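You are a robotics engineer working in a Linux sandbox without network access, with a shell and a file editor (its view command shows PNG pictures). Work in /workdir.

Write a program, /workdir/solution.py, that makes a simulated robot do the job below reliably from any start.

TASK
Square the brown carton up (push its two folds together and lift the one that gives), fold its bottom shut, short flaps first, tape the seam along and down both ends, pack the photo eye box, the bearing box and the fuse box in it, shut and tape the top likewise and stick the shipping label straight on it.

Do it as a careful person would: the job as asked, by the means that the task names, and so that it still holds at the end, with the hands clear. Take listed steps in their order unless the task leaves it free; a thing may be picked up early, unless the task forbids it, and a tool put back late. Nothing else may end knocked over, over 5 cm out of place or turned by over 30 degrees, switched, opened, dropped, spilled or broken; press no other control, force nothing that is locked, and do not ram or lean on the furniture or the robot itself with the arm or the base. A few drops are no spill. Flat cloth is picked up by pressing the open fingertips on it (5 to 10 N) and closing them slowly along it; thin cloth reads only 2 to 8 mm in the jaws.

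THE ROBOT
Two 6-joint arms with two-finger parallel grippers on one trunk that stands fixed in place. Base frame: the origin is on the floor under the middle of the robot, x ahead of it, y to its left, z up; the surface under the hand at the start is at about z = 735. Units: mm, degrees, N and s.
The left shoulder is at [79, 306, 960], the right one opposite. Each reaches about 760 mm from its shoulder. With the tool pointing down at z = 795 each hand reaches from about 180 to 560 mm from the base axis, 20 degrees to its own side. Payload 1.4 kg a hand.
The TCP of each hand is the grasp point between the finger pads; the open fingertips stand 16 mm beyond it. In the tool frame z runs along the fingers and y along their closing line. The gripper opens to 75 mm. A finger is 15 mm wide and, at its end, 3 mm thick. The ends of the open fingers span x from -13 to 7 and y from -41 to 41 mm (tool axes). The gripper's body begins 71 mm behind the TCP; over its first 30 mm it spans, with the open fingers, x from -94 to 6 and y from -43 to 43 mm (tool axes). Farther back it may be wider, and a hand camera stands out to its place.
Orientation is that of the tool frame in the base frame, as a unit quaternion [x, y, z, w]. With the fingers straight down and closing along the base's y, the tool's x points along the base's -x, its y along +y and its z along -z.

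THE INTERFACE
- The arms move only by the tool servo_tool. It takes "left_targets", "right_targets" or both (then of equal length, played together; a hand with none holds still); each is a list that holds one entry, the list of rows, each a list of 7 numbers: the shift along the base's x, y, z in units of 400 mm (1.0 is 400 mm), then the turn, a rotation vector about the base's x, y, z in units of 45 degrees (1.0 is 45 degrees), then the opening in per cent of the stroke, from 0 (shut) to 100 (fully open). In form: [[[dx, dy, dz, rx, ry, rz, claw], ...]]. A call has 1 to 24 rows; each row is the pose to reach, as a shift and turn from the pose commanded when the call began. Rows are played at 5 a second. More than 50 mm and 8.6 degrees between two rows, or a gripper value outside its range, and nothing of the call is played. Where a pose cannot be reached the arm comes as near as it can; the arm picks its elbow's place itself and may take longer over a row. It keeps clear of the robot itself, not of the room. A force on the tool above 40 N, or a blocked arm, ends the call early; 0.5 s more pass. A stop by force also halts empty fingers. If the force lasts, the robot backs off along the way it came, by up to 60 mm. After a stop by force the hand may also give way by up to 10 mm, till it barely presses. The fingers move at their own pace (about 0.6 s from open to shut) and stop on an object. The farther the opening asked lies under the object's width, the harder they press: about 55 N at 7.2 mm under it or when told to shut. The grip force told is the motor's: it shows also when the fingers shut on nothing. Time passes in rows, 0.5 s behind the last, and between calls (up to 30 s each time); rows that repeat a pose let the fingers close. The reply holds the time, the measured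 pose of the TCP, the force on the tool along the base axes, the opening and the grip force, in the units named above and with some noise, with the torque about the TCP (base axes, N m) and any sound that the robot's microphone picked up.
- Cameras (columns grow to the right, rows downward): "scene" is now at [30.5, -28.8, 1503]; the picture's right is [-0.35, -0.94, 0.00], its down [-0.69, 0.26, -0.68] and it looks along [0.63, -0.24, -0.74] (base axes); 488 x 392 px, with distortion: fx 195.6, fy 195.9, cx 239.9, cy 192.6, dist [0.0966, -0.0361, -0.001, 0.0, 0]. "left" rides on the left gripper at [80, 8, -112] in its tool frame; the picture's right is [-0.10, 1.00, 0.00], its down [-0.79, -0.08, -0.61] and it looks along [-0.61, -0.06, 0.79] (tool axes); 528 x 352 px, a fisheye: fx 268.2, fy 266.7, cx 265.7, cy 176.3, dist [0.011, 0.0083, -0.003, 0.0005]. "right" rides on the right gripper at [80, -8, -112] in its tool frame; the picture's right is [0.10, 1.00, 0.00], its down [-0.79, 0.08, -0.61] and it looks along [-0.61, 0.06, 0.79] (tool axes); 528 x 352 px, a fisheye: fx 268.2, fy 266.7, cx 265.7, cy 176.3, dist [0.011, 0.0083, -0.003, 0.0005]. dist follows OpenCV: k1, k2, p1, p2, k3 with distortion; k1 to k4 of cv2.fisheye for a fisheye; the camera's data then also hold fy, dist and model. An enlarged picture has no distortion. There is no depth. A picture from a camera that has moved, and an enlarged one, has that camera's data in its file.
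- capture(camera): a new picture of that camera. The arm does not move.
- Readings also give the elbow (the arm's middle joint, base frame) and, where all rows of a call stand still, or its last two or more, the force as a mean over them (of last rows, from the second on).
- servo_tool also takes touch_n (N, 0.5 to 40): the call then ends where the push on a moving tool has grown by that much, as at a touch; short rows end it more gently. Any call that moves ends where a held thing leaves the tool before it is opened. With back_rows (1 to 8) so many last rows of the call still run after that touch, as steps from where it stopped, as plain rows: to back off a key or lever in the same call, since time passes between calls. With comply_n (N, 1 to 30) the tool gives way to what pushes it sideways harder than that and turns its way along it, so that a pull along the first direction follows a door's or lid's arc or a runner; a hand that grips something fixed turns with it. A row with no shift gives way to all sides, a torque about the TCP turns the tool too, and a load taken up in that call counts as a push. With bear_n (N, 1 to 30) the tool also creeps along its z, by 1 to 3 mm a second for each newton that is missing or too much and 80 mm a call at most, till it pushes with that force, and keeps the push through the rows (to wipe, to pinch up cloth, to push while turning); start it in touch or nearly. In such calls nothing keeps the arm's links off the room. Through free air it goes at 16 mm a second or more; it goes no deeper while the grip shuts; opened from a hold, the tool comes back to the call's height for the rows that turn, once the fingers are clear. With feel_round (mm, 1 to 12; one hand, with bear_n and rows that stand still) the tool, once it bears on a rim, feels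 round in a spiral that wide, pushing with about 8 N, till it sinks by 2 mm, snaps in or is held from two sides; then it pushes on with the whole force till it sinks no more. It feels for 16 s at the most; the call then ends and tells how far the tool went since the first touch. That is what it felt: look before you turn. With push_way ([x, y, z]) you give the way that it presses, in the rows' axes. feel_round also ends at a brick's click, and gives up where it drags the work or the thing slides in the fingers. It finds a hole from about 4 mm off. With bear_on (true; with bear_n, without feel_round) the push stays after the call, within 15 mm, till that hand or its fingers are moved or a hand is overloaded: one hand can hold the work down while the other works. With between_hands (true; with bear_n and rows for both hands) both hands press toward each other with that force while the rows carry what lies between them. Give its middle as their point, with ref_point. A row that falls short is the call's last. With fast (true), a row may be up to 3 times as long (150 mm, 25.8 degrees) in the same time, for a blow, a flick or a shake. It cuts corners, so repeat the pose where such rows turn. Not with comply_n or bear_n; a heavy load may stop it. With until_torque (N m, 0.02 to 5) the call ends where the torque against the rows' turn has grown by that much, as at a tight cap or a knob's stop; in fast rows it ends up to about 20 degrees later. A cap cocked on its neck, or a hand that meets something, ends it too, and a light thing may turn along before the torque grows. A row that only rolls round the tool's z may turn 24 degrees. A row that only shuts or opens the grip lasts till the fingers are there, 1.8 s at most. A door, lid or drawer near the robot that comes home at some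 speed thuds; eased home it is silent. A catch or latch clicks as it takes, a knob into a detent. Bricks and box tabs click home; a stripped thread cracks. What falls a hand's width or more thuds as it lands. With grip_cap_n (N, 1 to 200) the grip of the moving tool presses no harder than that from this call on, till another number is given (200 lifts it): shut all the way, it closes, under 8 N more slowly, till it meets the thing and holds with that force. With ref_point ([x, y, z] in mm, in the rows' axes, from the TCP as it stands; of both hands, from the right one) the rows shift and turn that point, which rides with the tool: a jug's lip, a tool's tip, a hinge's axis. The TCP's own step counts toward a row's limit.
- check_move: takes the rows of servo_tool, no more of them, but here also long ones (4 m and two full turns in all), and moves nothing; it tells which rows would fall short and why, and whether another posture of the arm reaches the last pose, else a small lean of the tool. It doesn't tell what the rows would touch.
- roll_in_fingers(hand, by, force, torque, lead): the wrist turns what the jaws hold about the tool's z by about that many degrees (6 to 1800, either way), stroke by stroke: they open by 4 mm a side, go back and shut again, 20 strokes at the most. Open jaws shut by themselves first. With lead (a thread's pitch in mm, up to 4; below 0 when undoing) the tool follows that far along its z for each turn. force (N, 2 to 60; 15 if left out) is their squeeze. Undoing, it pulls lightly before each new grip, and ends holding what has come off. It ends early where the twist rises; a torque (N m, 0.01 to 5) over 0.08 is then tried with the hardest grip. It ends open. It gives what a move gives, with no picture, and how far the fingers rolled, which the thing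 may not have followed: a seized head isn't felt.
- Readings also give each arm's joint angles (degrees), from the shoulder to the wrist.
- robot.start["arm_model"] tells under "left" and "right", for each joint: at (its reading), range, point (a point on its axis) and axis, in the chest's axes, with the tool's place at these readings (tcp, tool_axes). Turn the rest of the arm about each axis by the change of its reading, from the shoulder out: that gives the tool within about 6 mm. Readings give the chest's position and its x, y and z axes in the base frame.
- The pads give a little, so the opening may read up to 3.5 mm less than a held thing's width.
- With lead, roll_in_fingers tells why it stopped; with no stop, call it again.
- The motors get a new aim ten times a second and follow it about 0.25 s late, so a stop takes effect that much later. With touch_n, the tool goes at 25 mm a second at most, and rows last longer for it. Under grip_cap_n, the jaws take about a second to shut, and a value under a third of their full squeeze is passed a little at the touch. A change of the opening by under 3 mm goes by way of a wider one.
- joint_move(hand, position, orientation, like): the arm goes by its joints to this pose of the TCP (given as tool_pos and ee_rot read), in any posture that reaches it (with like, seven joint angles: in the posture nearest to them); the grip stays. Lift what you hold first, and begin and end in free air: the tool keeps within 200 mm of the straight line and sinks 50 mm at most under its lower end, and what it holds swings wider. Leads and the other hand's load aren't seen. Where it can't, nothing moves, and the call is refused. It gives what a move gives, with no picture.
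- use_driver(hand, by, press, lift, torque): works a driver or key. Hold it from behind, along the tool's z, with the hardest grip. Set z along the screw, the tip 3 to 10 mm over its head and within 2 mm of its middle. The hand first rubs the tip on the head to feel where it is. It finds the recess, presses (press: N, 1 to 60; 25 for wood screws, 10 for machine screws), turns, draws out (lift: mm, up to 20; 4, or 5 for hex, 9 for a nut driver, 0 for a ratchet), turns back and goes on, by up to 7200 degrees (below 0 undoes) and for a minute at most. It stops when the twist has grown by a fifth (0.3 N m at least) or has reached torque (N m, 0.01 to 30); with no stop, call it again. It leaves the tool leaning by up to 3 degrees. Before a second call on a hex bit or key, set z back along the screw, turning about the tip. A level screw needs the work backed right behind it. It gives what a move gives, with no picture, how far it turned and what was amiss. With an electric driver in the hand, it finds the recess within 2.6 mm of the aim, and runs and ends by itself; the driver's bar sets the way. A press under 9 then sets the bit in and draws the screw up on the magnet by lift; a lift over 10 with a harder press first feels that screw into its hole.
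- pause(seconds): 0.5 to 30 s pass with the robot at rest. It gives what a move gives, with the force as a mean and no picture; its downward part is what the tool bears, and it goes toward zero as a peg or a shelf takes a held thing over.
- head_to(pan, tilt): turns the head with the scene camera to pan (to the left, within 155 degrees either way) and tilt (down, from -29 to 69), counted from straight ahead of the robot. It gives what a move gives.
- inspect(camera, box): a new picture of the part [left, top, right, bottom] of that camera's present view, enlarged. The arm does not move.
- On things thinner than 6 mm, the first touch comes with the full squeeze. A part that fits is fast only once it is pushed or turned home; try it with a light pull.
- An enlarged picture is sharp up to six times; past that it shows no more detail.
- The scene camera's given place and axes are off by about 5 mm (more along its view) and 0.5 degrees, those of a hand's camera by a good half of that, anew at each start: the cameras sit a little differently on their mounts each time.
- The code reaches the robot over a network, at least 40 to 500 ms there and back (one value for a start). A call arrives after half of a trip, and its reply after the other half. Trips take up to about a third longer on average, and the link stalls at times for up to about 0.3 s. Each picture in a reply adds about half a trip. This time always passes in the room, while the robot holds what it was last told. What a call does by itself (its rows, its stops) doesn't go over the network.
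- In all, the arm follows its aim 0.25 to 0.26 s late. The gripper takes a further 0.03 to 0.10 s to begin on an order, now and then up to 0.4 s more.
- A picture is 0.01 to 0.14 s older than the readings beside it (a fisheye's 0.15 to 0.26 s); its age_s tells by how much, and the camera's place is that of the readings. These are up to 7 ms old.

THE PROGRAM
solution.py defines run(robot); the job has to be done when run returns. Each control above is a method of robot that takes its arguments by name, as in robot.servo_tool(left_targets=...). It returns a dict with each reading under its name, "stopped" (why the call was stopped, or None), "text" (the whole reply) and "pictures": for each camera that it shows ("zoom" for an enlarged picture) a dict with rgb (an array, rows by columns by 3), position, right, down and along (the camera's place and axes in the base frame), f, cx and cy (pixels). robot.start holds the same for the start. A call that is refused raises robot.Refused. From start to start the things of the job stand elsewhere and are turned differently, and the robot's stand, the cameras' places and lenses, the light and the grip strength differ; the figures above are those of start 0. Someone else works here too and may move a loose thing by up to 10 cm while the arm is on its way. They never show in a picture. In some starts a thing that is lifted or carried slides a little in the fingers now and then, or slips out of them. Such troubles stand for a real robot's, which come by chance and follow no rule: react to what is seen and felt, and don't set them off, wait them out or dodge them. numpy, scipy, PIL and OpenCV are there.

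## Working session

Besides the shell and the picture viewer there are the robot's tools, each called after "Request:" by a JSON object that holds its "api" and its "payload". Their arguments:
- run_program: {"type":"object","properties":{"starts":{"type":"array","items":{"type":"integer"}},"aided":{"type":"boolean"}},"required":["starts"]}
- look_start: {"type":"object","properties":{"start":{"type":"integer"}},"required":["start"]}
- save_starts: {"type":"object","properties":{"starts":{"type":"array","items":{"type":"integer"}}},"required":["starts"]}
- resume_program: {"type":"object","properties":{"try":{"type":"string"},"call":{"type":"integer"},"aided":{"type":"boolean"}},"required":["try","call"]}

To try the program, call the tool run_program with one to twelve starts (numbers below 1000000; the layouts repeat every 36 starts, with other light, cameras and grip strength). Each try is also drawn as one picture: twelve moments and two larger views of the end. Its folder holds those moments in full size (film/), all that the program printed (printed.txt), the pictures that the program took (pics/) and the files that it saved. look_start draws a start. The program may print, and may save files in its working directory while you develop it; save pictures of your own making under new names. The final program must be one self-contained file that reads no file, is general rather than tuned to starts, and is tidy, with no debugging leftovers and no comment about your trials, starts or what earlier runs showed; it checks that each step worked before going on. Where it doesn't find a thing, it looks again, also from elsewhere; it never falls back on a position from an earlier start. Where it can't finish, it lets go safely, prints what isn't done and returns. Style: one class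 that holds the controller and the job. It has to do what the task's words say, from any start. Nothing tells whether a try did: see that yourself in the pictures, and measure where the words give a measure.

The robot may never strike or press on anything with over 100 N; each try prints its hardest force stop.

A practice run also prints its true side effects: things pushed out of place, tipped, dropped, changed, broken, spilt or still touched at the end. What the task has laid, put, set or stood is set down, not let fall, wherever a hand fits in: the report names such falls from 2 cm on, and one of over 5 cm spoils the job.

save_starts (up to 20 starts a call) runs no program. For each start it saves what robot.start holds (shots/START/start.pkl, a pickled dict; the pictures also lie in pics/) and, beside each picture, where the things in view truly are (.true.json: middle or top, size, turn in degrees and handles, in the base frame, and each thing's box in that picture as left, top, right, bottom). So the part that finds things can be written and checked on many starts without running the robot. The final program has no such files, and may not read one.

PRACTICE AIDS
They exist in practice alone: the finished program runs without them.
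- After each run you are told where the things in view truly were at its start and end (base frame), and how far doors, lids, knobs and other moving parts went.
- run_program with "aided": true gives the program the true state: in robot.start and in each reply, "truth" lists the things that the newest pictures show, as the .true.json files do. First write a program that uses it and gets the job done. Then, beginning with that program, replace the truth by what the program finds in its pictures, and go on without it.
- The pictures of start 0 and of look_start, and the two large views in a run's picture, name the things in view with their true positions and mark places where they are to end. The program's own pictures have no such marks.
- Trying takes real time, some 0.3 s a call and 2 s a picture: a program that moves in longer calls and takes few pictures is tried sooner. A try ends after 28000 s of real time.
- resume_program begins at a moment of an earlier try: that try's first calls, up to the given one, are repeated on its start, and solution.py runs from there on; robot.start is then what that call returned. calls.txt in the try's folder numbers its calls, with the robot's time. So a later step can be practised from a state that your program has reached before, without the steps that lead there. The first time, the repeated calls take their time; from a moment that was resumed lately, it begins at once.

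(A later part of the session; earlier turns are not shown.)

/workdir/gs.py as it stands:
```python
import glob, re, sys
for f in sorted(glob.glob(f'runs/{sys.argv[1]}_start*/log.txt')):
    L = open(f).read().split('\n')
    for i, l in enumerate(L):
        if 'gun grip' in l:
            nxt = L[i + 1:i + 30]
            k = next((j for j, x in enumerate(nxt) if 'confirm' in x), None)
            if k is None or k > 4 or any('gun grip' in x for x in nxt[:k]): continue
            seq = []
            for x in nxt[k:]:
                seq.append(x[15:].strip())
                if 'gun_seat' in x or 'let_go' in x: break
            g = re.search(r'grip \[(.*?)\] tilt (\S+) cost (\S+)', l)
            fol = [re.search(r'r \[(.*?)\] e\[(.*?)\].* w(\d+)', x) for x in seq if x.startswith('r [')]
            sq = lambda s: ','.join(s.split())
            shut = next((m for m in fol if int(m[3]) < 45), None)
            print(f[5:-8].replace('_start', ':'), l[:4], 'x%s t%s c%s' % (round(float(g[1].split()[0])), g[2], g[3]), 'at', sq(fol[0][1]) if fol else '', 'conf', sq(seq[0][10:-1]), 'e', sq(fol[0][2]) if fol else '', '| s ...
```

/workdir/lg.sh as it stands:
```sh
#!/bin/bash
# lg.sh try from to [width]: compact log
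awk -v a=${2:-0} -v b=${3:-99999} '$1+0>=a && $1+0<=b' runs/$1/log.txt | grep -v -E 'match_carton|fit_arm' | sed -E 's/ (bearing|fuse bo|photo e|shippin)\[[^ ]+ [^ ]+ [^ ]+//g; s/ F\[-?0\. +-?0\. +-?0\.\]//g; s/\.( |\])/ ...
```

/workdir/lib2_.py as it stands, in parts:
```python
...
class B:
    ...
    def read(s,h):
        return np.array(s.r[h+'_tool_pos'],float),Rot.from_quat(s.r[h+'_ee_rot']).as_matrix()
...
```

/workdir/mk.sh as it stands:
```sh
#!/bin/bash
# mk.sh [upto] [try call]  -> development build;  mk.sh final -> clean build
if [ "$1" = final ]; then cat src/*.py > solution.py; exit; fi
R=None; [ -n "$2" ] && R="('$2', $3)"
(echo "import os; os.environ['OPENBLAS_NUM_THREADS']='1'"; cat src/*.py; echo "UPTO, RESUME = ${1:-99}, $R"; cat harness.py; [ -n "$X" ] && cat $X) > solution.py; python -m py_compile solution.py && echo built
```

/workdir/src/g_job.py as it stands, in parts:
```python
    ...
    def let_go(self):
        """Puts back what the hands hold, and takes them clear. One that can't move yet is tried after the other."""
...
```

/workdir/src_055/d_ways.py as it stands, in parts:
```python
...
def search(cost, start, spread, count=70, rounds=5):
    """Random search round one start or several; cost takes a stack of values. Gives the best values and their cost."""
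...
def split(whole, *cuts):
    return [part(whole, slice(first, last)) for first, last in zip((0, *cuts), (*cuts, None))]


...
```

```bash
cd /workdir && for d in runs/05[1-4]_start*; do n=${d##*start}; [ $((n % 36)) = 32 ] && echo $d; done; python gs.py '05[12]' | grep -v "True,\[,\?-\?0\.,0\.,-\?0\.,0\.,-\?0\.,0\.\]" | cut -c1-130; grep -h "left the tool" runs/05[1-4]_start*/log.txt | wc -l; for f in runs/05[1-4]_start*/log.txt; do c=$(grep -c "let_go.*the hel" $f); [ $c != 0 ] && echo $f $c; done; ./lg.sh 054_start29 198 240 170
```

```text
runs/051_start104
051:104  222 x-37 t21 c2.1 at  conf 0.2,-0.2,-0.2 e  | shut None None  | ,True,[-0.5,0.,0.9,0.,-3.,0.,]
051:11  217 x-34 t33 c9.9 at  conf 0.2,0.2,-0.4 e  | shut None None  | ,[,438.,-627.,747.],e[0.,0.,3.],F[0.,0.,0.],w22
051:11  247 x-37 t21 c0.1 at  conf -3.3,-1.4,-0.5 e  | shut None None  | ,True,[-1.6,0.,0.8,0.,-7.,0.,]
051:3  190 x-34 t33 c11.0 at  conf -3.2,-0.6,-0.3 e  | shut None None  | 3.3,-109.5,0.6],->,[422.7,-99.5,1.5]
051:3  497 x-37 t21 c0.1 at  conf -3.4,-1.6,-0.2 e  | shut None None TRIM | ,True,[-0.6,0.,1.8,0.,-5.,0.,]
051:34  507 x-36 t27 c4.8 at  conf 0.3,-4.1,-0. e  | shut None None  | ,True,[-0.9,0.,0.8,0.,-5.,0.,]
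051:43  448 x-37 t21 c0.0 at  conf 1.4,-2.6,-0. e  | shut None None  | ,True,[-1.6,0.,0.8,0.,-7.,0.,]
051:73  428 x-37 t21 c0.0 at  conf 0.1,-1.5,-0.3 e  | shut None None TRIM | ntimeError:,the,hand,did,not,get,round,the,tape,gun
051:76  177 x-51 t33 c533.6 at  conf -0.4,-2.5,-0.2 e  | shut None None  | 0,[,462.6,-125.,-5.2],Bw=91,bbf=0,bearing[705,,224,
051:76  479 x-37 t21 c0.1 at  conf -1.5,-2.3,-0.3 e  | shut None None TRIM | ,True,[-0.3,0.,-0.,0.,-1.,0.,]
051:80  393 x-37 t21 c0.0 at  conf 2.8,-0.9,-0.2 e  | shut None None  | ,True,[-0.6,0.,-0.,0.,-2.,0.,]
052:110  359 x-37 t21 c0.0 at  conf -1.8,-1.7,-0.1 e  | shut None None  | ntimeError:,stopped,in,row,11,(right,hand):,the,hel
052:110  453 x-37 t21 c0.0 at  conf -1.7,-1.7,-0.1 e  | shut None None  | ntimeError:,the,right,hand,has,no,way,there
052:126  262 x-36 t27 c5.9 at  conf -2.3,2.3,-0.2 e  | shut None None TRIM | ,True,[-0.5,0.,-0.9,0.,0.,0.,]
052:126  472 x-36 t27 c6.2 at  conf 0.3,4.4,-0.3 e  | shut None None  | ,[402.,-2.,895.],e[-2.,1.,0.],F[0.,0.,0.],w0,|,r,[,
052:126  511 x-37 t21 c0.1 at  conf -0.5,3.,-0.1 e  | shut None None  | ,True,[-0.5,0.,0.9,0.,-3.,0.,]
052:128  182 x-37 t21 c0.0 at  conf 2.2,-0.7,-0.1 e  | shut None None  | ,True,[-1.9,0.,-0.1,0.,-7.,0.,]
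052:129  205 x-37 t21 c0.0 at  conf 0.3,-1.8,-0.3 e  | shut None None  | ,True,[,0.1,0.,0.9,0.,-1.,0.,]
052:130  352 x-37 t21 c0.0 at  conf 3.1,-4.4,0.1 e  | shut None None  | ,True,[-0.2,0.,0.9,0.,-2.,0.,]
052:133  181 x-37 t21 c0.0 at  conf -0.2,-2.,-0.4 e  | shut None None  | ,True,[,0.4,0.,1.9,0.,-1.,0.,]
052:133  363 x-37 t21 c0.0 at  conf -0.6,-2.4,-0.6 e  | shut None None  | ,True,[-0.8,0.,-0.,0.,-3.,0.,]
146
runs/051_start104/log.txt 1
runs/051_start3/log.txt 1
runs/051_start34/log.txt 1
runs/052_start110/log.txt 1
runs/053_start29/log.txt 1
runs/054_start129/log.txt 2
runs/054_start29/log.txt 2
runs/054_start80/log.txt 1
 199 466 46 l [363 -112 915] e[-3 12 5] F[0 0 -15] w41
 200 468 46 r [416 -180 994] e[-1 0 0] w0
 200 468 46 gun grip [-37.3 -18 -16.9] tilt 21 cost 0.1
 202 474 46 r [489 -624 847] e[1 0 0] w52
 204 475 46 confirm: [-0.4 -2.4 0.1]
 205 477 46 r [488 -625 747] e[2 1 4] w52
 206 479 46 r [488 -625 747] e[1 0 4] w22
 208 482 46 r [488 -625 847] e[-0 1 -3] w22
 209 484 46 STOP servo_tool stopped in row 10 (right hand): the held thing left the tool; the commanded pose is now th [54, 36, 0, 69, 50, 97, 8] [-22, 41, 0, 74, 33, 78,
 211 486 46 let_go RuntimeError: stopped in row 10 (right hand): the held thing left the tool; the commanded pose is now the measured one
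 212 488 46 l [366 -109 996] e[1 0 1] w53
 213 490 46 r [575 -470 932] e[-0 0 -6] w12
 216 499 46 ==== 6 fold the long flaps and tape the seam of the bottom
 217 499 47 measure: 3 [413.5 -110.8 5 ] brown c[408, -183, 861]y5t90 fbf=53 lbf=95 lw=87
 224 506 47 refind: tape gun [564.7 -559.6 0.1] true ([557.0, -556.0, 764.0], 0.0, 0)
 224 506 47 gun grip [-37.3 -18 -16.9] tilt 21 cost 0.4
 224 506 47 gun grip [-37.3 -18 -16.9] tilt 21 cost 0.4
 227 518 51 l [406 -23 967] e[0 2 1] w0 | r [421 -199 967] e[0 -0 0] w0
 228 523 51 l [412 -89 917] e[1 4 -1] F[0 -0 -8] w0 | r [415 -133 917] e[-2 -3 -3] F[-0 0 -8] w0
 231 540 51 l [369 -120 915] e[-4 11 5] F[0 0 -15] w41
 232 542 51 r [420 -188 994] e[-3 2 -1] w0
 232 542 51 gun grip [-37.3 -18 -16.9] tilt 21 cost 0.4
 234 547 51 r [527 -578 847] e[1 -0 6] w52
 236 548 51 confirm: [-0.6 -2.7 -0.1]
 237 550 51 r [527 -579 747] e[1 -0 6] w52
 238 551 51 r [527 -579 747] e[1 -0 6] w52
 239 552 51 r [526 -579 742] e[1 1 4] w52
 239 552 51 trim: [-1 0.1 -5.2] left [-0.2 0.8 -0.8]
 240 554 51 r [526 -579 742] e[-1 1 4] w22
```

```bash
cd /workdir && grep -h "let_go" runs/05[1-4]_start*/log.txt | cut -c16- | sed 's/row [0-9]*/row N/; s/; the commanded.*//' | sort | uniq -c | sort -rn | head -40; for f in runs/05[1-4]_start*/log.txt; do grep -H "no longer" $f | cut -c6-120; done
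```

```text
     18 let_go RuntimeError: the left hand has no way there
      9 let_go RuntimeError: the long flaps do not shut
      7 let_go RuntimeError: the photo eye box is not in the fingers
      7 let_go RuntimeError: the bearing box is not in the fingers
      6 let_go RuntimeError: the left hand has slipped off the carton
      5 let_go RuntimeError: stopped in row N (right hand): the held thing left the tool
      5 let_go RuntimeError: stopped in row N (left hand): the held thing left the tool
      5 let_go RuntimeError: not found: tape gun
      4 let_go RuntimeError: a short flap does not fold
      3 let_go RuntimeError: the seam is not taped in one piece
      2 let_go RuntimeError: the long flaps do not lie flat
      2 let_go RuntimeError: the hand did not get round the bearing box
      2 let_go RuntimeError: the carton did not turn over
      2 let_go RuntimeError: stopped in row N (left hand): the force on the tool passed its limit at 40 N (the readings are from after the stop)
      1 let_go RuntimeError: the tape does not run
      1 let_go RuntimeError: the right hand has no way there
      1 let_go RuntimeError: the photo eye box is no longer where it was
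      1 let_go RuntimeError: the hands could not be located
      1 let_go RuntimeError: the hand did not get round the tape gun
      1 let_go RuntimeError: the fuse box is not in the fingers
      1 let_go RuntimeError: the bearing box does not go down
      1 let_go RuntimeError: stopped in row N (right hand): the force on the tool passed its limit at 42 N (the readings are from after the stop)
054_start29/log.txt:  78  116    7 let_go RuntimeError: the photo eye box is no longer where it was
```

```bash
cd /workdir && cat > mv.py <<'E'
import glob, re, numpy as np
for f in sorted(glob.glob('runs/05[1-4]_start*/log.txt')):
    L = open(f).read().split('\n'); last = {}
    for i, l in enumerate(L):
        m = re.search(r'(carton|tape gun|label|\w+ ?\w* box) \[(.*?)\] true \(\[(.*?)\]', l)
        if m:
            n = m[1].strip(); p = np.array(eval(m[3]))[:2]
            if n in last and np.linalg.norm(p - last[n][0]) > 12:
                between = '\n'.join(L[last[n][1]:i])
                if 'confirm' not in between and 'push' not in between and 'slide' not in between and 'squeeze' not in between and 'break_open' not in between:
                    print(f[5:-8], l[:10], n, (p - last[n][0]), [x[15:70] for x in L[last[n][1]:i] if 'let_go' in x])
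            last[n] = p, i
E
python mv.py | cut -c1-170; grep -l "not in the fingers" runs/05[1-4]_start*/log.txt; ./lg.sh 054_start29 66 100 150
```

```text
054_start29   90  130  photo eye box [-37. -64.] ['let_go RuntimeError: the photo eye box is no longer whe']
runs/051_start11/log.txt
runs/051_start26/log.txt
runs/051_start43/log.txt
runs/051_start73/log.txt
runs/051_start80/log.txt
runs/052_start118/log.txt
runs/053_start28/log.txt
runs/053_start76/log.txt
runs/054_start129/log.txt
runs/054_start144/log.txt
 66 104 6 refind: carton [485.2 -260.3 -106.9] true ([477.0, -256.0, 737.0], -107.0, 0)
 67 104 6 refind: tape gun [528.8 -613 -10.6] true ([520.0, -610.0, 764.0], -11.0, 0)
 68 104 6 refind: photo eye box [447.7 -19 164.9] true ([439.0, -15.0, 754.0], -15.0, 0)
 69 104 6 refind: bearing box [312.7 -13.6 137.2] true ([305.0, -9.0, 750.0], 137.0, 0)
 70 104 6 refind: fuse box [391.4 83 174.6] true ([383.0, 87.0, 748.0], -5.0, 0)
 70 104 6 ==== 2 make room
 72 108 7 refind: fuse box [391.4 83.1 174.6] true ([383.0, 87.0, 748.0], -5.0, 0)
 73 108 7 refind: bearing box [312.7 -13.4 137.2] true ([305.0, -9.0, 750.0], 137.0, 0)
 74 108 7 refind: photo eye box [447.7 -19.1 165 ] true ([439.0, -15.0, 754.0], -15.0, 0)
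 76 115 7 l [448 -19 837] e[1 -0 3] w70
 78 116 7 let_go RuntimeError: the photo eye box is no longer where it was
 79 118 7 l [449 -20 900] e[1 2 -5] w75
 80 120 7 r [302 -519 1049] e[-1 0 1] w12
 82 126 7 ==== 2 make room
 83 126 7 refind: fuse box [391.3 83.1 174.5] true ([383.0, 87.0, 748.0], -5.0, 0)
 84 126 7 refind: bearing box [312.7 -13.5 137.2] true ([305.0, -9.0, 750.0], 137.0, 0)
 90 130 8 refind: photo eye box [410.6 -83.8 160 ] true ([402.0, -79.0, 754.0], -20.0, 0)
 93 140 8 l [411 -83 837] e[-0 1 4] w70
 95 141 8 confirm: [-0 -0.4 0 ]
 96 143 8 l [411 -83 757] e[0 0 3] w70
 97 146 8 l [411 -83 757] e[-1 0 1] w50
 98 148 8 l [411 -83 837] e[-2 2 -4] w50
 100 154 8 l [363 204 827] e[2 2 0] w50
```

```bash
cd /workdir && for r in 053_start28 053_start76 054_start129 054_start144 052_start118 051_start73; do grep -B5 "box is not in the fingers" runs/$r/log.txt | grep -E "follow|let_go|confirm" | sed 's/  */ /g; s/\. / /g; s/\.\]/]/g; s/follow: //; s/F\[ *0 0 0\]//; s/F\[0 0 0\]//' | cut -c1-80 | tail -n +2 | tr '\n' ';' | cut -c1-900; echo " <- $r"; done
```

```text
 307 713 75 confirm: [ 1.7 -3 0.2]; 308 715 75 l [355 241 745] e[ 1 -0 1]  w62; 309 720 76 l [355 241 745] e[-1 0 -0]  w0; 309 720 76 let_go RuntimeError: the fuse box is not in the fingers;
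 <- 053_start28
 118 202 18 confirm: [ 0.4 -2.7 -0.4]; 119 204 18 l [468 192 757] e[2 0 3]  w70; 120 209 18 l [468 192 757] e[ 1 1 -1]  w0; 120 209 18 let_go RuntimeError: the photo eye box is not in the fingers;
 <- 053_start76
 102 191 15 confirm: [ 2.7 1.1 -0.4]; 103 193 15 l [280 71 757] e[1 0 2]  w70; 104 199 15 l [280 71 757] e[0 0 0]  w0; 104 199 15 let_go RuntimeError: the photo eye box is not in the fingers;
 <- 054_start129
 344 854 88 l [618 256 744] e[-1 0 1]  w75; 345 855 88 l [620 256 747] e[1 1 4]  w75; 346 860 88 l [620 256 747] e[0 0 1]  w0; 346 860 88 let_go RuntimeError: the bearing box is not in the fingers;
 <- 054_start144
 270 710 56 confirm: [ 1.1 -0 -0.6]; 271 712 56 l [323 160 749] e[ 1 -1 2]  w75; 272 718 56 l [323 160 749] e[-0 -0 1]  w0; 272 718 56 let_go RuntimeError: the bearing box is not in the fingers;
 <- 052_start118
 292 758 66 confirm: [-2.4 0.1 -1.5]; 293 761 66 l [431 219 749] e[0 0 2]  w75; 294 766 66 l [431 219 749] e[-1 0 -1]  w0; 294 766 66 let_go RuntimeError: the bearing box is not in the fingers;
 <- 051_start73
```

```bash
cd /workdir && ./lg.sh 051_start73 428 452 130; grep -h -A1 "trim: " runs/05[2-4]_start*/log.txt | grep -B1 -E " w(2[0-4]|[345][0-9])$" | grep trim | sed 's/.*trim: //; s/  */ /g' | awk -F'left' '{print $1}' | tr -d '[]' | awk '{d=sqrt($1*$1+$2*$2+$3*$3); printf "%d\n", d}' | sort -n | uniq -c | tr '\n' ';'
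```

```text
 428 1137 84 r [442 -221 923] e[-1 1 -4] w0
 428 1137 84 gun grip [-37.3 -18 -16.9] tilt 21 cost 0.0
 430 1143 84 r [322 -652 847] e[2 1 3] w52
 432 1144 84 confirm: [0.1 -1.5 -0.3]
 433 1147 84 r [322 -652 747] e[2 -3 12] w52
 434 1148 84 r [322 -652 747] e[3 -3 12] w52
 435 1150 84 r [320 -650 736] e[9 -8 23] w52
 436 1151 84 r [314 -646 727] e[15 -13 33] w52
 437 1153 84 r [309 -641 718] e[22 -18 42] w52
 438 1154 84 r [304 -637 715] e[27 -23 45] w52
 439 1155 84 r [299 -633 715] e[33 -27 46] w51
 439 1155 84 trim: [-26.7 22.3 -32 ] left [9.9 -8.4 13.6]
 439 1155 84 let_go RuntimeError: the hand did not get round the tape gun
 440 1159 84 l [392 -136 899] e[1 1 -3] w55
 441 1162 84 r [332 -661 821] e[-1 1 -3] w63
 444 1172 84 ==== 13 fold the long flaps and tape the seam of the top
 445 1172 84 measure: 1 [431.6 -169.8 -6.8] Bw=92 bbf=90 brown c[452, -92, 787]y-7t90 btf=51 lbf=90 ltf=86 lw=88 rtf=91
 447 1176 84 refind: tape gun [363.4 -632.8 2.2] true ([377.0, -631.0, 764.0], 2.0, 0)
 447 1176 84 gun grip [-37.3 -18 -16.9] tilt 21 cost 0.0
 447 1176 84 gun grip [-37.3 -18 -16.9] tilt 21 cost 0.0
 447 1176 86 haul [431.6 -169.8 -6.8] -> [433.4 -143.1 3.5]
 447 1176 86 squeeze half 78 [431.6 -169.8 -6.8] -> [433.4 -143.1 3.5]
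 450 1190 86 l [443 -74 789] e[-0 2 0] w48 | r [420 -266 789] e[2 -2 3] w48
 451 1193 86 l [441 -91 789] e[-3 -1 1] F[-1 -7 0] w48 | r [422 -249 789] e[6 -7 4] F[1 7 0] w48
 452 1196 86 l [429 -64 789] e[-1 -3 1] F[0 -7 0] w48 | r [438 -222 789] e[8 -8 3] F[-0 7 0] w48
    263 0;      1 1;      4 2;      5 3;      7 4;      6 5;      2 6;      1 7;      2 8;      1 22;      1 31;      1 32;
```

```bash
cd /workdir && diff -rq src src_055 && echo same_src && cp solution.py /tmp/sol_before.py && ./mk.sh final && cmp solution.py /tmp/sol_before.py && echo same_solution && wc solution.py && ls && ls tries 2>/dev/null | tail -20
```

```text
same_src
same_solution
  2332  15212 123907 solution.py
L.py
__pycache__
a1.py
a10.py
a2.py
a3.py
a4.py
a5.py
a6.py
a7.py
a8.py
a8b.py
a9.py
b1.py
c1.py
c2.py
c3.py
c4.py
c5.py
c6.py
c7.py
c8.py
c9.py
cams.pkl
dev.py
dry.py
e1.py
e2.py
e3.py
e4.py
e46.py
e5.py
ed.py
fin.py
fin2.py
fin3.py
fin4.py
g1.py
g2.py
g3.py
g4.py
gs.py
hand.pkl
harness.py
hs.py
kin.py
kin0.py
last.sh
layouts.pkl
lg.sh
lib0.py
lib1.py
lib2.py
lib2_.py
lib3.py
mk.sh
mk_old.sh
mont.py
mv.py
ov.sh
p1.py
p2.py
p3.py
pics
q1.py
q2.py
q3.py
q4.py
q5.py
q6.py
q7.py
runs
s1.txt
s2.txt
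same.py
shots
sim.py
smoke.py
solution.py
src
src_039
src_040
src_042
src_045
src_046
src_051
src_052
src_053
src_054
src_055
start0
sum.py
t.py
t1.py
t2.py
t3.py
t4.py
t5.py
t6.py
tb.py
v
vis0.py
wrap1.py
x0.py
x1.py
x_bend.py
x_body.py
x_hold.py
x_twice.py
z1.py
z10.py
z2.py
z3.py
z4.py
z5.pkl
z5.py
z6.py
z7.py
z8.pkl
z8.py
z9.py
```

```bash
cd /workdir && sed -n 1,420p solution.py
```

```text
"""Squares up a carton, tapes its bottom, packs three boxes, tapes its top and labels it.

Units are mm, degrees, N and s. Poses are 4 x 4 matrices in the base frame, and most functions
take stacks of them. A hand's pose is that of its fingertips.
"""
import itertools
import re
from collections import namedtuple
from contextlib import contextmanager, suppress

import cv2
import numpy as np
from scipy.ndimage import map_coordinates
from scipy.optimize import least_squares
from scipy.spatial.transform import Rotation

X, Y, Z = np.eye(3)
SIDE = {'left': 1, 'right': -1}
TABLE = 735.


# ---------------------------------------------------------------- geometry

def cos(degrees):
    return np.cos(np.radians(degrees))


def sin(degrees):
    return np.sin(np.radians(degrees))


def bearing(x, y):
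    return np.degrees(np.arctan2(y, x))


def wrap(angle, period=360):
    return (angle + period / 2) % period - period / 2


def length(vectors):
    return np.linalg.norm(vectors, axis=-1)


def shift(x=0., y=0., z=0.):
    pose = np.tile(np.eye(4), np.broadcast(x, y, z).shape + (1, 1))
    pose[..., 0, 3], pose[..., 1, 3], pose[..., 2, 3] = x, y, z
    return pose


def turn(axis, degrees):
    skew = np.zeros((4, 4))
    skew[:3, :3] = np.cross(np.eye(3), axis)
    return np.eye(4) + np.multiply.outer(sin(degrees), skew) + np.multiply.outer(1 - cos(degrees), skew @ skew)


def shear(degrees):
    return np.array([[1, sin(degrees), 0, 0], [0, cos(degrees), 0, 0], [0, 0, 1, 0], [0, 0, 0, 1]])


def nudge(six):
    """The pose given by a shift and a rotation vector."""
    pose = shift(*six[:3])
    pose[:3, :3] = Rotation.from_rotvec(six[3:], degrees=True).as_matrix()
    return pose


def six_of(pose):
    return np.r_[pose[:3, 3], Rotation.from_matrix(pose[:3, :3]).as_rotvec(degrees=True)]


def on_table(x, y, yaw):
    return shift(x, y, TABLE) @ turn(Z, yaw)


def origin(pose):
    return pose[..., :3, 3]


def carry(pose, points):
    """Points given in the frame of a pose, in the frame that the pose is given in."""
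    return points @ np.swapaxes(pose[..., :3, :3], -1, -2) + pose[..., None, :3, 3]


def direct(pose, vector):
    return (pose[..., :3, :3] @ np.asarray(vector, float)[..., None])[..., 0]


inverse = np.linalg.inv
DOWN = turn(Y, 180)


# ---------------------------------------------------------------- the arms

TIP = 16.                                            # fingertips beyond the TCP
UPPER_ARM, FOREARM, ELBOW_RISE, WRIST, HAND, HAND_OFFSET = 264., 245., 60., 74., 166.3 + TIP, 44.
JOINT_AXES = (Z, Y, Y, Y, Z, X)
JOINT_LOW = np.array([-148, -88, 18, -88, -88, -118.])
JOINT_HIGH = np.array([148, 118, 175, 88, 88, 118.])
STIFFNESS = np.radians([80, 80, 80, 10, 10, 10])     # N m a degree, of the motors
FLEX = np.array([0, .05, .05, .5, .4, 0])            # degrees a N m that the readings miss
MOST_LAG = 102.                                      # an arm that lags much more is taken for blocked
LINK_MASSES = np.array([1.4, 1., .45, .35, .65])
LINKS = (shift(), shift(20), shift(z=UPPER_ARM) @ turn(Y, -90), shift(FOREARM, 0, ELBOW_RISE), shift(WRIST), shift())
LAST_LINK = shift(HAND, 0, -HAND_OFFSET) @ turn(Y, 90)


def arm_frames(hand, joints):
    """The poses of the six joints and of the fingertips."""
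    frames = [shift(60, 300 * SIDE[hand], 960)]
    for link, axis, angle in zip(LINKS, JOINT_AXES, np.moveaxis(joints, -1, 0)):
        frames.append(frames[-1] @ link @ turn(axis, angle))
    return frames[1:] + [frames[-1] @ LAST_LINK]


def solve_arm(hand, pose):
    """The joints for a pose, and how far they are from their limits (negative: out of reach)."""
    wrist = origin(pose @ inverse(LAST_LINK)) - [60, 300 * SIDE[hand], 960]
    yaw = bearing(wrist[..., 0], wrist[..., 1])
    local = turn(Z, -yaw) @ pose @ turn(Y, -90)
    pitch = wrap(bearing(local[..., 0, 0], -local[..., 2, 0]) - 60) + 60
    swing = np.degrees(np.arcsin(np.clip(local[..., 1, 0], -1, 1)))
    rest = turn(Z, -swing) @ turn(Y, -pitch) @ local
    out = length(wrist[..., :2]) - 20 - WRIST * cos(pitch)
    up = wrist[..., 2] + WRIST * sin(pitch)
    a, b, c = UPPER_ARM, np.hypot(FOREARM, ELBOW_RISE), np.hypot(out, up)
    shoulder = bearing(up, out) - np.degrees(np.arccos(np.clip((a * a + c * c - b * b) / (2 * a * c), -1, 1)))
    elbow = bearing(FOREARM, ELBOW_RISE) + np.degrees(np.arccos(np.clip((c * c - a * a - b * b) / (2 * a * b), -1, 1)))
    roll = bearing(rest[..., 1, 1], rest[..., 2, 1])
    joints = np.stack([yaw, shoulder, elbow, pitch - shoulder - elbow + 90, swing, roll], -1)
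    room = np.minimum(joints - JOINT_LOW, JOINT_HIGH - joints).min(-1)
    return joints, np.minimum(room, (a + b - c) / 2)


def levers(frames):
    """The axes of the joints, and how far the fingertips move for a radian of each."""
    axes = np.stack([direct(frame, axis) for frame, axis in zip(frames, JOINT_AXES)], -2)
    return axes, np.cross(axes, np.stack([origin(frames[6]) - origin(frame) for frame in frames[:6]], -2))


def sag(frames):
    """How far the arm's own weight bends each joint beyond its reading."""
    at = [origin(frame) for frame in frames]
    centres = np.stack([(at[1] + at[2]) / 2, (at[2] + at[3]) / 2, at[4], origin(frames[5] @ shift(25)),
                        origin(frames[6] @ shift(-HAND_OFFSET, 0, -111))], -2)
    torques = []
    for k, (frame, axis) in enumerate(zip(frames, JOINT_AXES)):
        borne = slice(max(k - 1, 0), None)
        lever = LINK_MASSES[borne] @ (centres[..., borne, :] - at[k][..., None, :])
        torques.append((direct(frame, axis) * np.cross(lever, -9.81 * Z)).sum(-1))
    return np.stack(torques, -1) / 1000 * FLEX


def true_pose(hand, joints, errors):
    """Where the fingertips are at these readings; errors holds six joint offsets and a shift."""
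    bent = joints + errors[:6] + sag(arm_frames(hand, joints))
    return shift(*errors[6:9]) @ arm_frames(hand, bent)[-1]


# ---------------------------------------------------------------- pictures
# A shape is a list of convex parts, each a colour and its corner points.

# direction in the plane of log(R/B) and log(G/sqrt(RB)), its tolerance, and full strength
HUES = {'card': (2, 16, .46), 'blue': (180, 25, .6), 'green': (118, 28, .4), 'yellow': (19, 7, 1.),
        'amber': (8, 8, .8), 'red': (-22, 12, .65)}
BLEED = .35                                          # pixels by which blur widens a coloured thing


def view_of(picture):
    """A picture with its camera's pose and its colours set against the grey of the room."""
    logs = np.log(cv2.GaussianBlur(picture['rgb'].astype(np.float32), (0, 0), .7) + 6)
    red, green, blue = np.moveaxis(logs, -1, 0)
    chroma, light = red - blue + 1j * (green - (red + blue) / 2), np.exp(logs.mean(-1))
    grey = chroma[(abs(chroma - .03j) < .25) & (light > 40)]
    if grey.size:
        chroma -= np.median(grey.real) + 1j * np.median(grey.imag)
    pose = np.eye(4)
    pose[:3] = np.column_stack([picture[key] for key in ('right', 'down', 'along', 'position')])
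    return dict(picture, pose=pose, chroma=chroma, light=light, tints={})


def tint(view, colour):
    """How much each pixel has of a colour, from 0 to 1; white is on a scale of ratios with no ends."""
    if colour not in view['tints']:
        if colour == 'white':
            print_size = np.ones((1 + 2 * int(view['f'] / 350),) * 2, np.uint8)
            amount = np.log(cv2.morphologyEx(view['light'], cv2.MORPH_CLOSE, print_size)) / 1.3
        elif colour == 'black':
            amount = np.clip(2.2 - 3 * view['light'] / np.median(view['light']), 0, 1)
        else:
            hue, tolerance, strength = HUES[colour]
            along = view['chroma'] * np.exp(-1j * np.radians(hue))
            stray = abs(along.imag) - along.real * sin(tolerance)
            amount = np.clip(along.real / strength, 0, 1) * np.clip(1 - stray / .06, 0, 1)
        view['tints'][colour] = amount.astype(np.float32)
    return view['tints'][colour]


def project(view, points):
    x, y, z = np.moveaxis((points - origin(view['pose'])) @ view['pose'][:3, :3], -1, 0)
    off, k = np.hypot(x, y) + 1e-9, view.get('dist')
    if view.get('model') == 'fisheye':
        angle = np.arctan2(off, z)
        radius = angle * np.polyval([*k[3::-1], 1], angle ** 2)
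    else:
        radius = off / np.maximum(z, 1)
        if k is not None:
            radius = radius * np.polyval([k[1], k[0], 1], radius ** 2)
    return np.stack([view['cx'] + view['f'] * x * radius / off,
                     view['cy'] + view.get('fy', view['f']) * y * radius / off], -1)


def sample(image, pixels, outside=0.):
    return map_coordinates(image, [pixels[..., 1], pixels[..., 0]], order=1, cval=outside)


def outline(view, corners, spacing=4):
    """Points round the outline of a convex part, as weights of its corners."""
    rays = corners - origin(view['pose'])
    ahead = rays.mean(0)
    across = np.cross(ahead, view['pose'][:3, 1])
    flat = rays @ np.column_stack([across * length(ahead), np.cross(ahead, across)]) / (rays @ ahead)[:, None]
    ring = cv2.convexHull(flat.astype(np.float32), returnPoints=False)[:, 0]
    pixels, eye, weights = project(view, corners), np.eye(len(corners)), []
    for a, b in zip(ring, np.roll(ring, -1)):
        steps = 1 + int(min(length(pixels[a] - pixels[b]), 600) / spacing)
        weights.append(eye[a] + np.outer(np.arange(steps) / steps, eye[b] - eye[a]))
    return np.concatenate(weights)


def paint(view, shape):
    """The pixels that a shape covers."""
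    mask = np.zeros(view['light'].shape, np.uint8)
    for _, corners in shape:
        if view.get('model') == 'fisheye':
            ring = project(view, outline(view, corners, 15) @ corners)
        else:
            ring = cv2.convexHull(project(view, corners).astype(np.float32))
        cv2.fillPoly(mask, [np.round(ring * 16).astype(np.int32)], 1, shift=4)
    return mask


def agreement(view, shape):
    """Pixels of the right colour under a shape, less a share for those of a wrong one."""
    total = 0
    for colour in {colour for colour, _ in shape}:
        mask = paint(view, [part for part in shape if part[0] == colour])
        total += (cv2.mean(tint(view, colour), mask)[0] - .35) * cv2.countNonZero(mask)
    return total


def climb(score, start, steps, halvings=3):
    """Pattern search for the values with the best score."""
    best, top = np.array(start, float), score(start)
    for moves in (np.diag(steps)[np.nonzero(steps)] / 2 ** k for k in range(halvings + 1)):
        for _ in range(12):
            before = top
            for move in (*moves, *-moves):
                trial = score(best + move)
                if trial > top:
                    best, top = best + move, trial
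            if top == before:
                break
    return best, top


def find_edges(view, shape, reach):
    """Looks across a shape's outline for its colours' edges, up to reach pixels off.

    Gives a function that tells how far another view and shape miss them, and how many were sought.
    """
    mask, found, sought = paint(view, shape).astype(np.float32), [], 0
    offsets = np.arange(-reach - 2.5, reach + 2.6, .5)
    for colour, corners in shape:
        weights = outline(view, corners)
        ends = project(view, weights @ corners)
        along = np.roll(ends, -1, 0) - ends
        normals = along[:, ::-1] * [1, -1] / (length(along)[:, None] + 1e-9)
        weights = (weights + np.roll(weights, -1, 0)) / 2
        pixels = project(view, weights @ corners)
        free = (sample(mask, pixels + 2.5 * normals, 1.) < .2) & (length(along) > 1.5)
        weights, pixels, normals = weights[free], pixels[free], normals[free]
        profile = sample(tint(view, colour), pixels[:, None] + offsets[:, None] * normals[:, None], np.nan)
        sums = np.lib.stride_tricks.sliding_window_view(profile, 4, axis=1).mean(-1)
        drop = np.nan_to_num(sums[:, :-5] - sums[:, 5:])
        at = 1 + (drop * (1 - .25 * abs(offsets[4:-4]) / reach))[:, 1:-1].argmax(1)
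        before, peak, after = (drop[np.arange(len(at)), at + k] for k in (-1, 0, 1))
        off = offsets[at + 4] - BLEED + np.clip((after - before) / (4 * (2 * peak - before - after) + 1e-9), -.5, .5)
        good = peak > .25
        found.append((weights[good], (pixels + off[:, None] * normals)[good], normals[good]))
        sought += len(good)
    targets, normals = (np.concatenate([entry[k] for entry in found]) for k in (1, 2))

    def misses(view, shape):
        points = np.concatenate([entry[0] @ corners for entry, (_, corners) in zip(found, shape)])
        return ((project(view, points) - targets) * normals).sum(1)
    return misses, sought


def fit(model, start, spread, reaches=(8, 4, 2, 2)):
    """Fits values, known to be within about spread of start, so that outlines meet their edges.

    model(values) gives pairs of a view and a shape. The result is the values, the share of the
    outlines that was met, and the information matrix.
    """
    start, spread = np.array(start, float), np.array(spread, float)
    values = start
    for reach in reaches:
        edges = [find_edges(view, shape, reach) for view, shape in model(values)]
        now, *beside = (np.concatenate([misses(*pair) for (misses, _), pair in zip(edges, model(values + step))])
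                        for step in np.vstack([0 * spread, np.eye(len(spread)) * .01]))
        slopes, missed = (np.array(beside) - now) / .01, now
        for scale in np.geomspace(reach, max(.4, reach / 6), 5):
            weighted = slopes / (1 + (missed / scale) ** 2) / max(1, reach / 4) ** 2
            information = weighted @ slopes.T
            step = np.linalg.solve(information + np.diag(spread ** -2), (start - values) / spread ** 2 - weighted @ now)
            missed = now + step @ slopes
        values = values + step
    return values, (abs(missed) < 1.3).sum() / max(sum(sought for _, sought in edges), 20), information


def from_above(view, image, height, xs, ys):
    """An image of a view, laid out on a level plane; rows go with xs and columns with ys."""
    return sample(image, project(view, np.stack(np.broadcast_arrays(xs[:, None], ys, height), -1)), np.nan)


def face(view, shape, reach=70):
    """The view turned so that the colours of a shape fall on those in the picture."""
    score = 0
    for colour in {colour for colour, _ in shape} & set(HUES):
        mask = paint(view, [part for part in shape if part[0] == colour]).astype(np.float32)
        seen = np.pad(tint(view, colour) - .3, reach)
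        score = score + cv2.matchTemplate(seen, mask, cv2.TM_CCORR) / np.sqrt(mask.sum() + 200)
    down, right = np.degrees((np.array(np.unravel_index(score.argmax(), score.shape)) - reach) / view['f'])
    return dict(view, pose=view['pose'] @ nudge([0, 0, 0, down, -right, 0]))


def locate(view, shape):
    """The pose of a hand's camera from a shape whose place is known, the share met and the information."""
    view = face(view, shape)
    values, share, information = fit(lambda six: [(dict(view, pose=view['pose'] @ nudge(six)), shape)], np.zeros(6),
                                     (15, 15, 15, 3, 3, 3), (20, 12, 8, 4, 2, 2))
    return view['pose'] @ nudge(values), share, information


# ---------------------------------------------------------------- the things of the job

BOARD, CARTON_LENGTH, CARTON_WIDTH, FLAP, SLOT = 3.4, 220., 150., 75., 2.6
HALF_HEIGHTS = (51., 47.5, 51., 47.5)               # of the walls; the long ones come first and third
UPRIGHT, UPSIDE_DOWN = 54.4, 126.                    # heights of the carton's middle on its bottom and on its open top
FLAT = 2.2                                           # angle between the walls of the folded carton
Box = namedtuple('Box', 'colour long wide high weight berth')
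BOXES = {'photo eye box': Box('blue', 98., 48., 38., 1., (0, 36)),
         'bearing box': Box('green', 54., 54., 30., 2.2, (-38, -35)),
         'fuse box': Box('yellow', 66., 40., 26., .5, (39, -33))}
LABEL_LENGTH, LABEL_WIDTH, FEEDER_HEIGHT = 114., 76., 75.


def block(xs, ys, zs):
    return np.array(list(itertools.product(xs, ys, zs)), float)


def drum(x, y, radius, zs, sides=24):
    angles = np.arange(sides) * 360 / sides
    return np.concatenate([np.column_stack([x + radius * cos(angles), y + radius * sin(angles), z + 0 * angles])
                           for z in zs])


def placed(pose, shape):
    return [(colour, carry(pose, corners)) for colour, corners in shape]


def carton_shape(corner=90., upper=(0, 0, 0, 0), lower=(0, 0, 0, 0)):
    """The carton round its middle, x along its length; corner is the angle between its walls."""
    parts, across = [], np.array([cos(corner), sin(corner), 0]) * CARTON_WIDTH / 2
    for k, half in enumerate(HALF_HEIGHTS):
        middle, width = (X * CARTON_LENGTH / 2, CARTON_WIDTH) if k % 2 else (-across, CARTON_LENGTH)
        wall = turn(Z, 180 * (k // 2)) @ shift(*middle) @ turn(Z, corner * (k % 2))
        parts.append(carry(wall, block((-width / 2, width / 2), (-BOARD, 0), (-half, half))))
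        flap = block((SLOT - width / 2, width / 2 - SLOT), (-BOARD, 0), (0, FLAP))
        parts.append(carry(wall @ shift(z=half) @ turn(X, -upper[k]), flap))
        parts.append(carry(wall @ turn(Y, 180) @ shift(z=half) @ turn(X, -lower[k]), flap))
    return [('card', corners) for corners in parts]


def lying_shape(corner):
    """The carton on its lower long wall, round that wall's middle; x points to the folding side."""
    rise = shift(cos(corner) * CARTON_WIDTH / 2, 0, BOARD + sin(corner) * CARTON_WIDTH / 2)
    return placed(rise @ turn(X, 90), carton_shape(corner))


OPEN, SHUT = (0, 0), (90, 90)                        # angles of a pair of flaps; first that of the left hand's flap
SPRUNG = 48                                          # angle of a flap that was held down and let go again


def standing(middle, short=OPEN, long=OPEN):
    """The carton with its upper flaps at these angles; middle is UPRIGHT or UPSIDE_DOWN."""
    upper = long[1], short[1], long[0], short[0]
    return placed(shift(z=middle), carton_shape(90, upper, [90 * (middle == UPRIGHT)] * 4))


ON_END = placed(shift(z=CARTON_LENGTH / 2 + BOARD) @ turn(Y, 90), carton_shape(upper=[90] * 4))


def box_shape(box):
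    return [(box.colour, block((-box.long / 2, box.long / 2), (-box.wide / 2, box.wide / 2), (0, box.high)))]


def on_its_side(box):
    return box._replace(wide=box.high, high=box.wide)


# x points from the free end of the label to its far end
LABEL = [('white', block((-LABEL_LENGTH / 2, LABEL_LENGTH / 2), (-LABEL_WIDTH / 2, LABEL_WIDTH / 2), [FEEDER_HEIGHT]))]


# The tape gun's x runs from its handle to its roller, and its z along the roller.
GUN_REST, HANDLE = 29., 22.                          # height of its middle on the table; width of its handle
ROLLER, ROLLER_RADIUS = np.array([141.5, -50.5, 0]), 12.
GUN = [('red', np.vstack([block((-150, -21.5), (-28.5, -7.5), (-14, 14)),
                          block((-148, -23.5), (-26, -10), (-16, 16))])),
```

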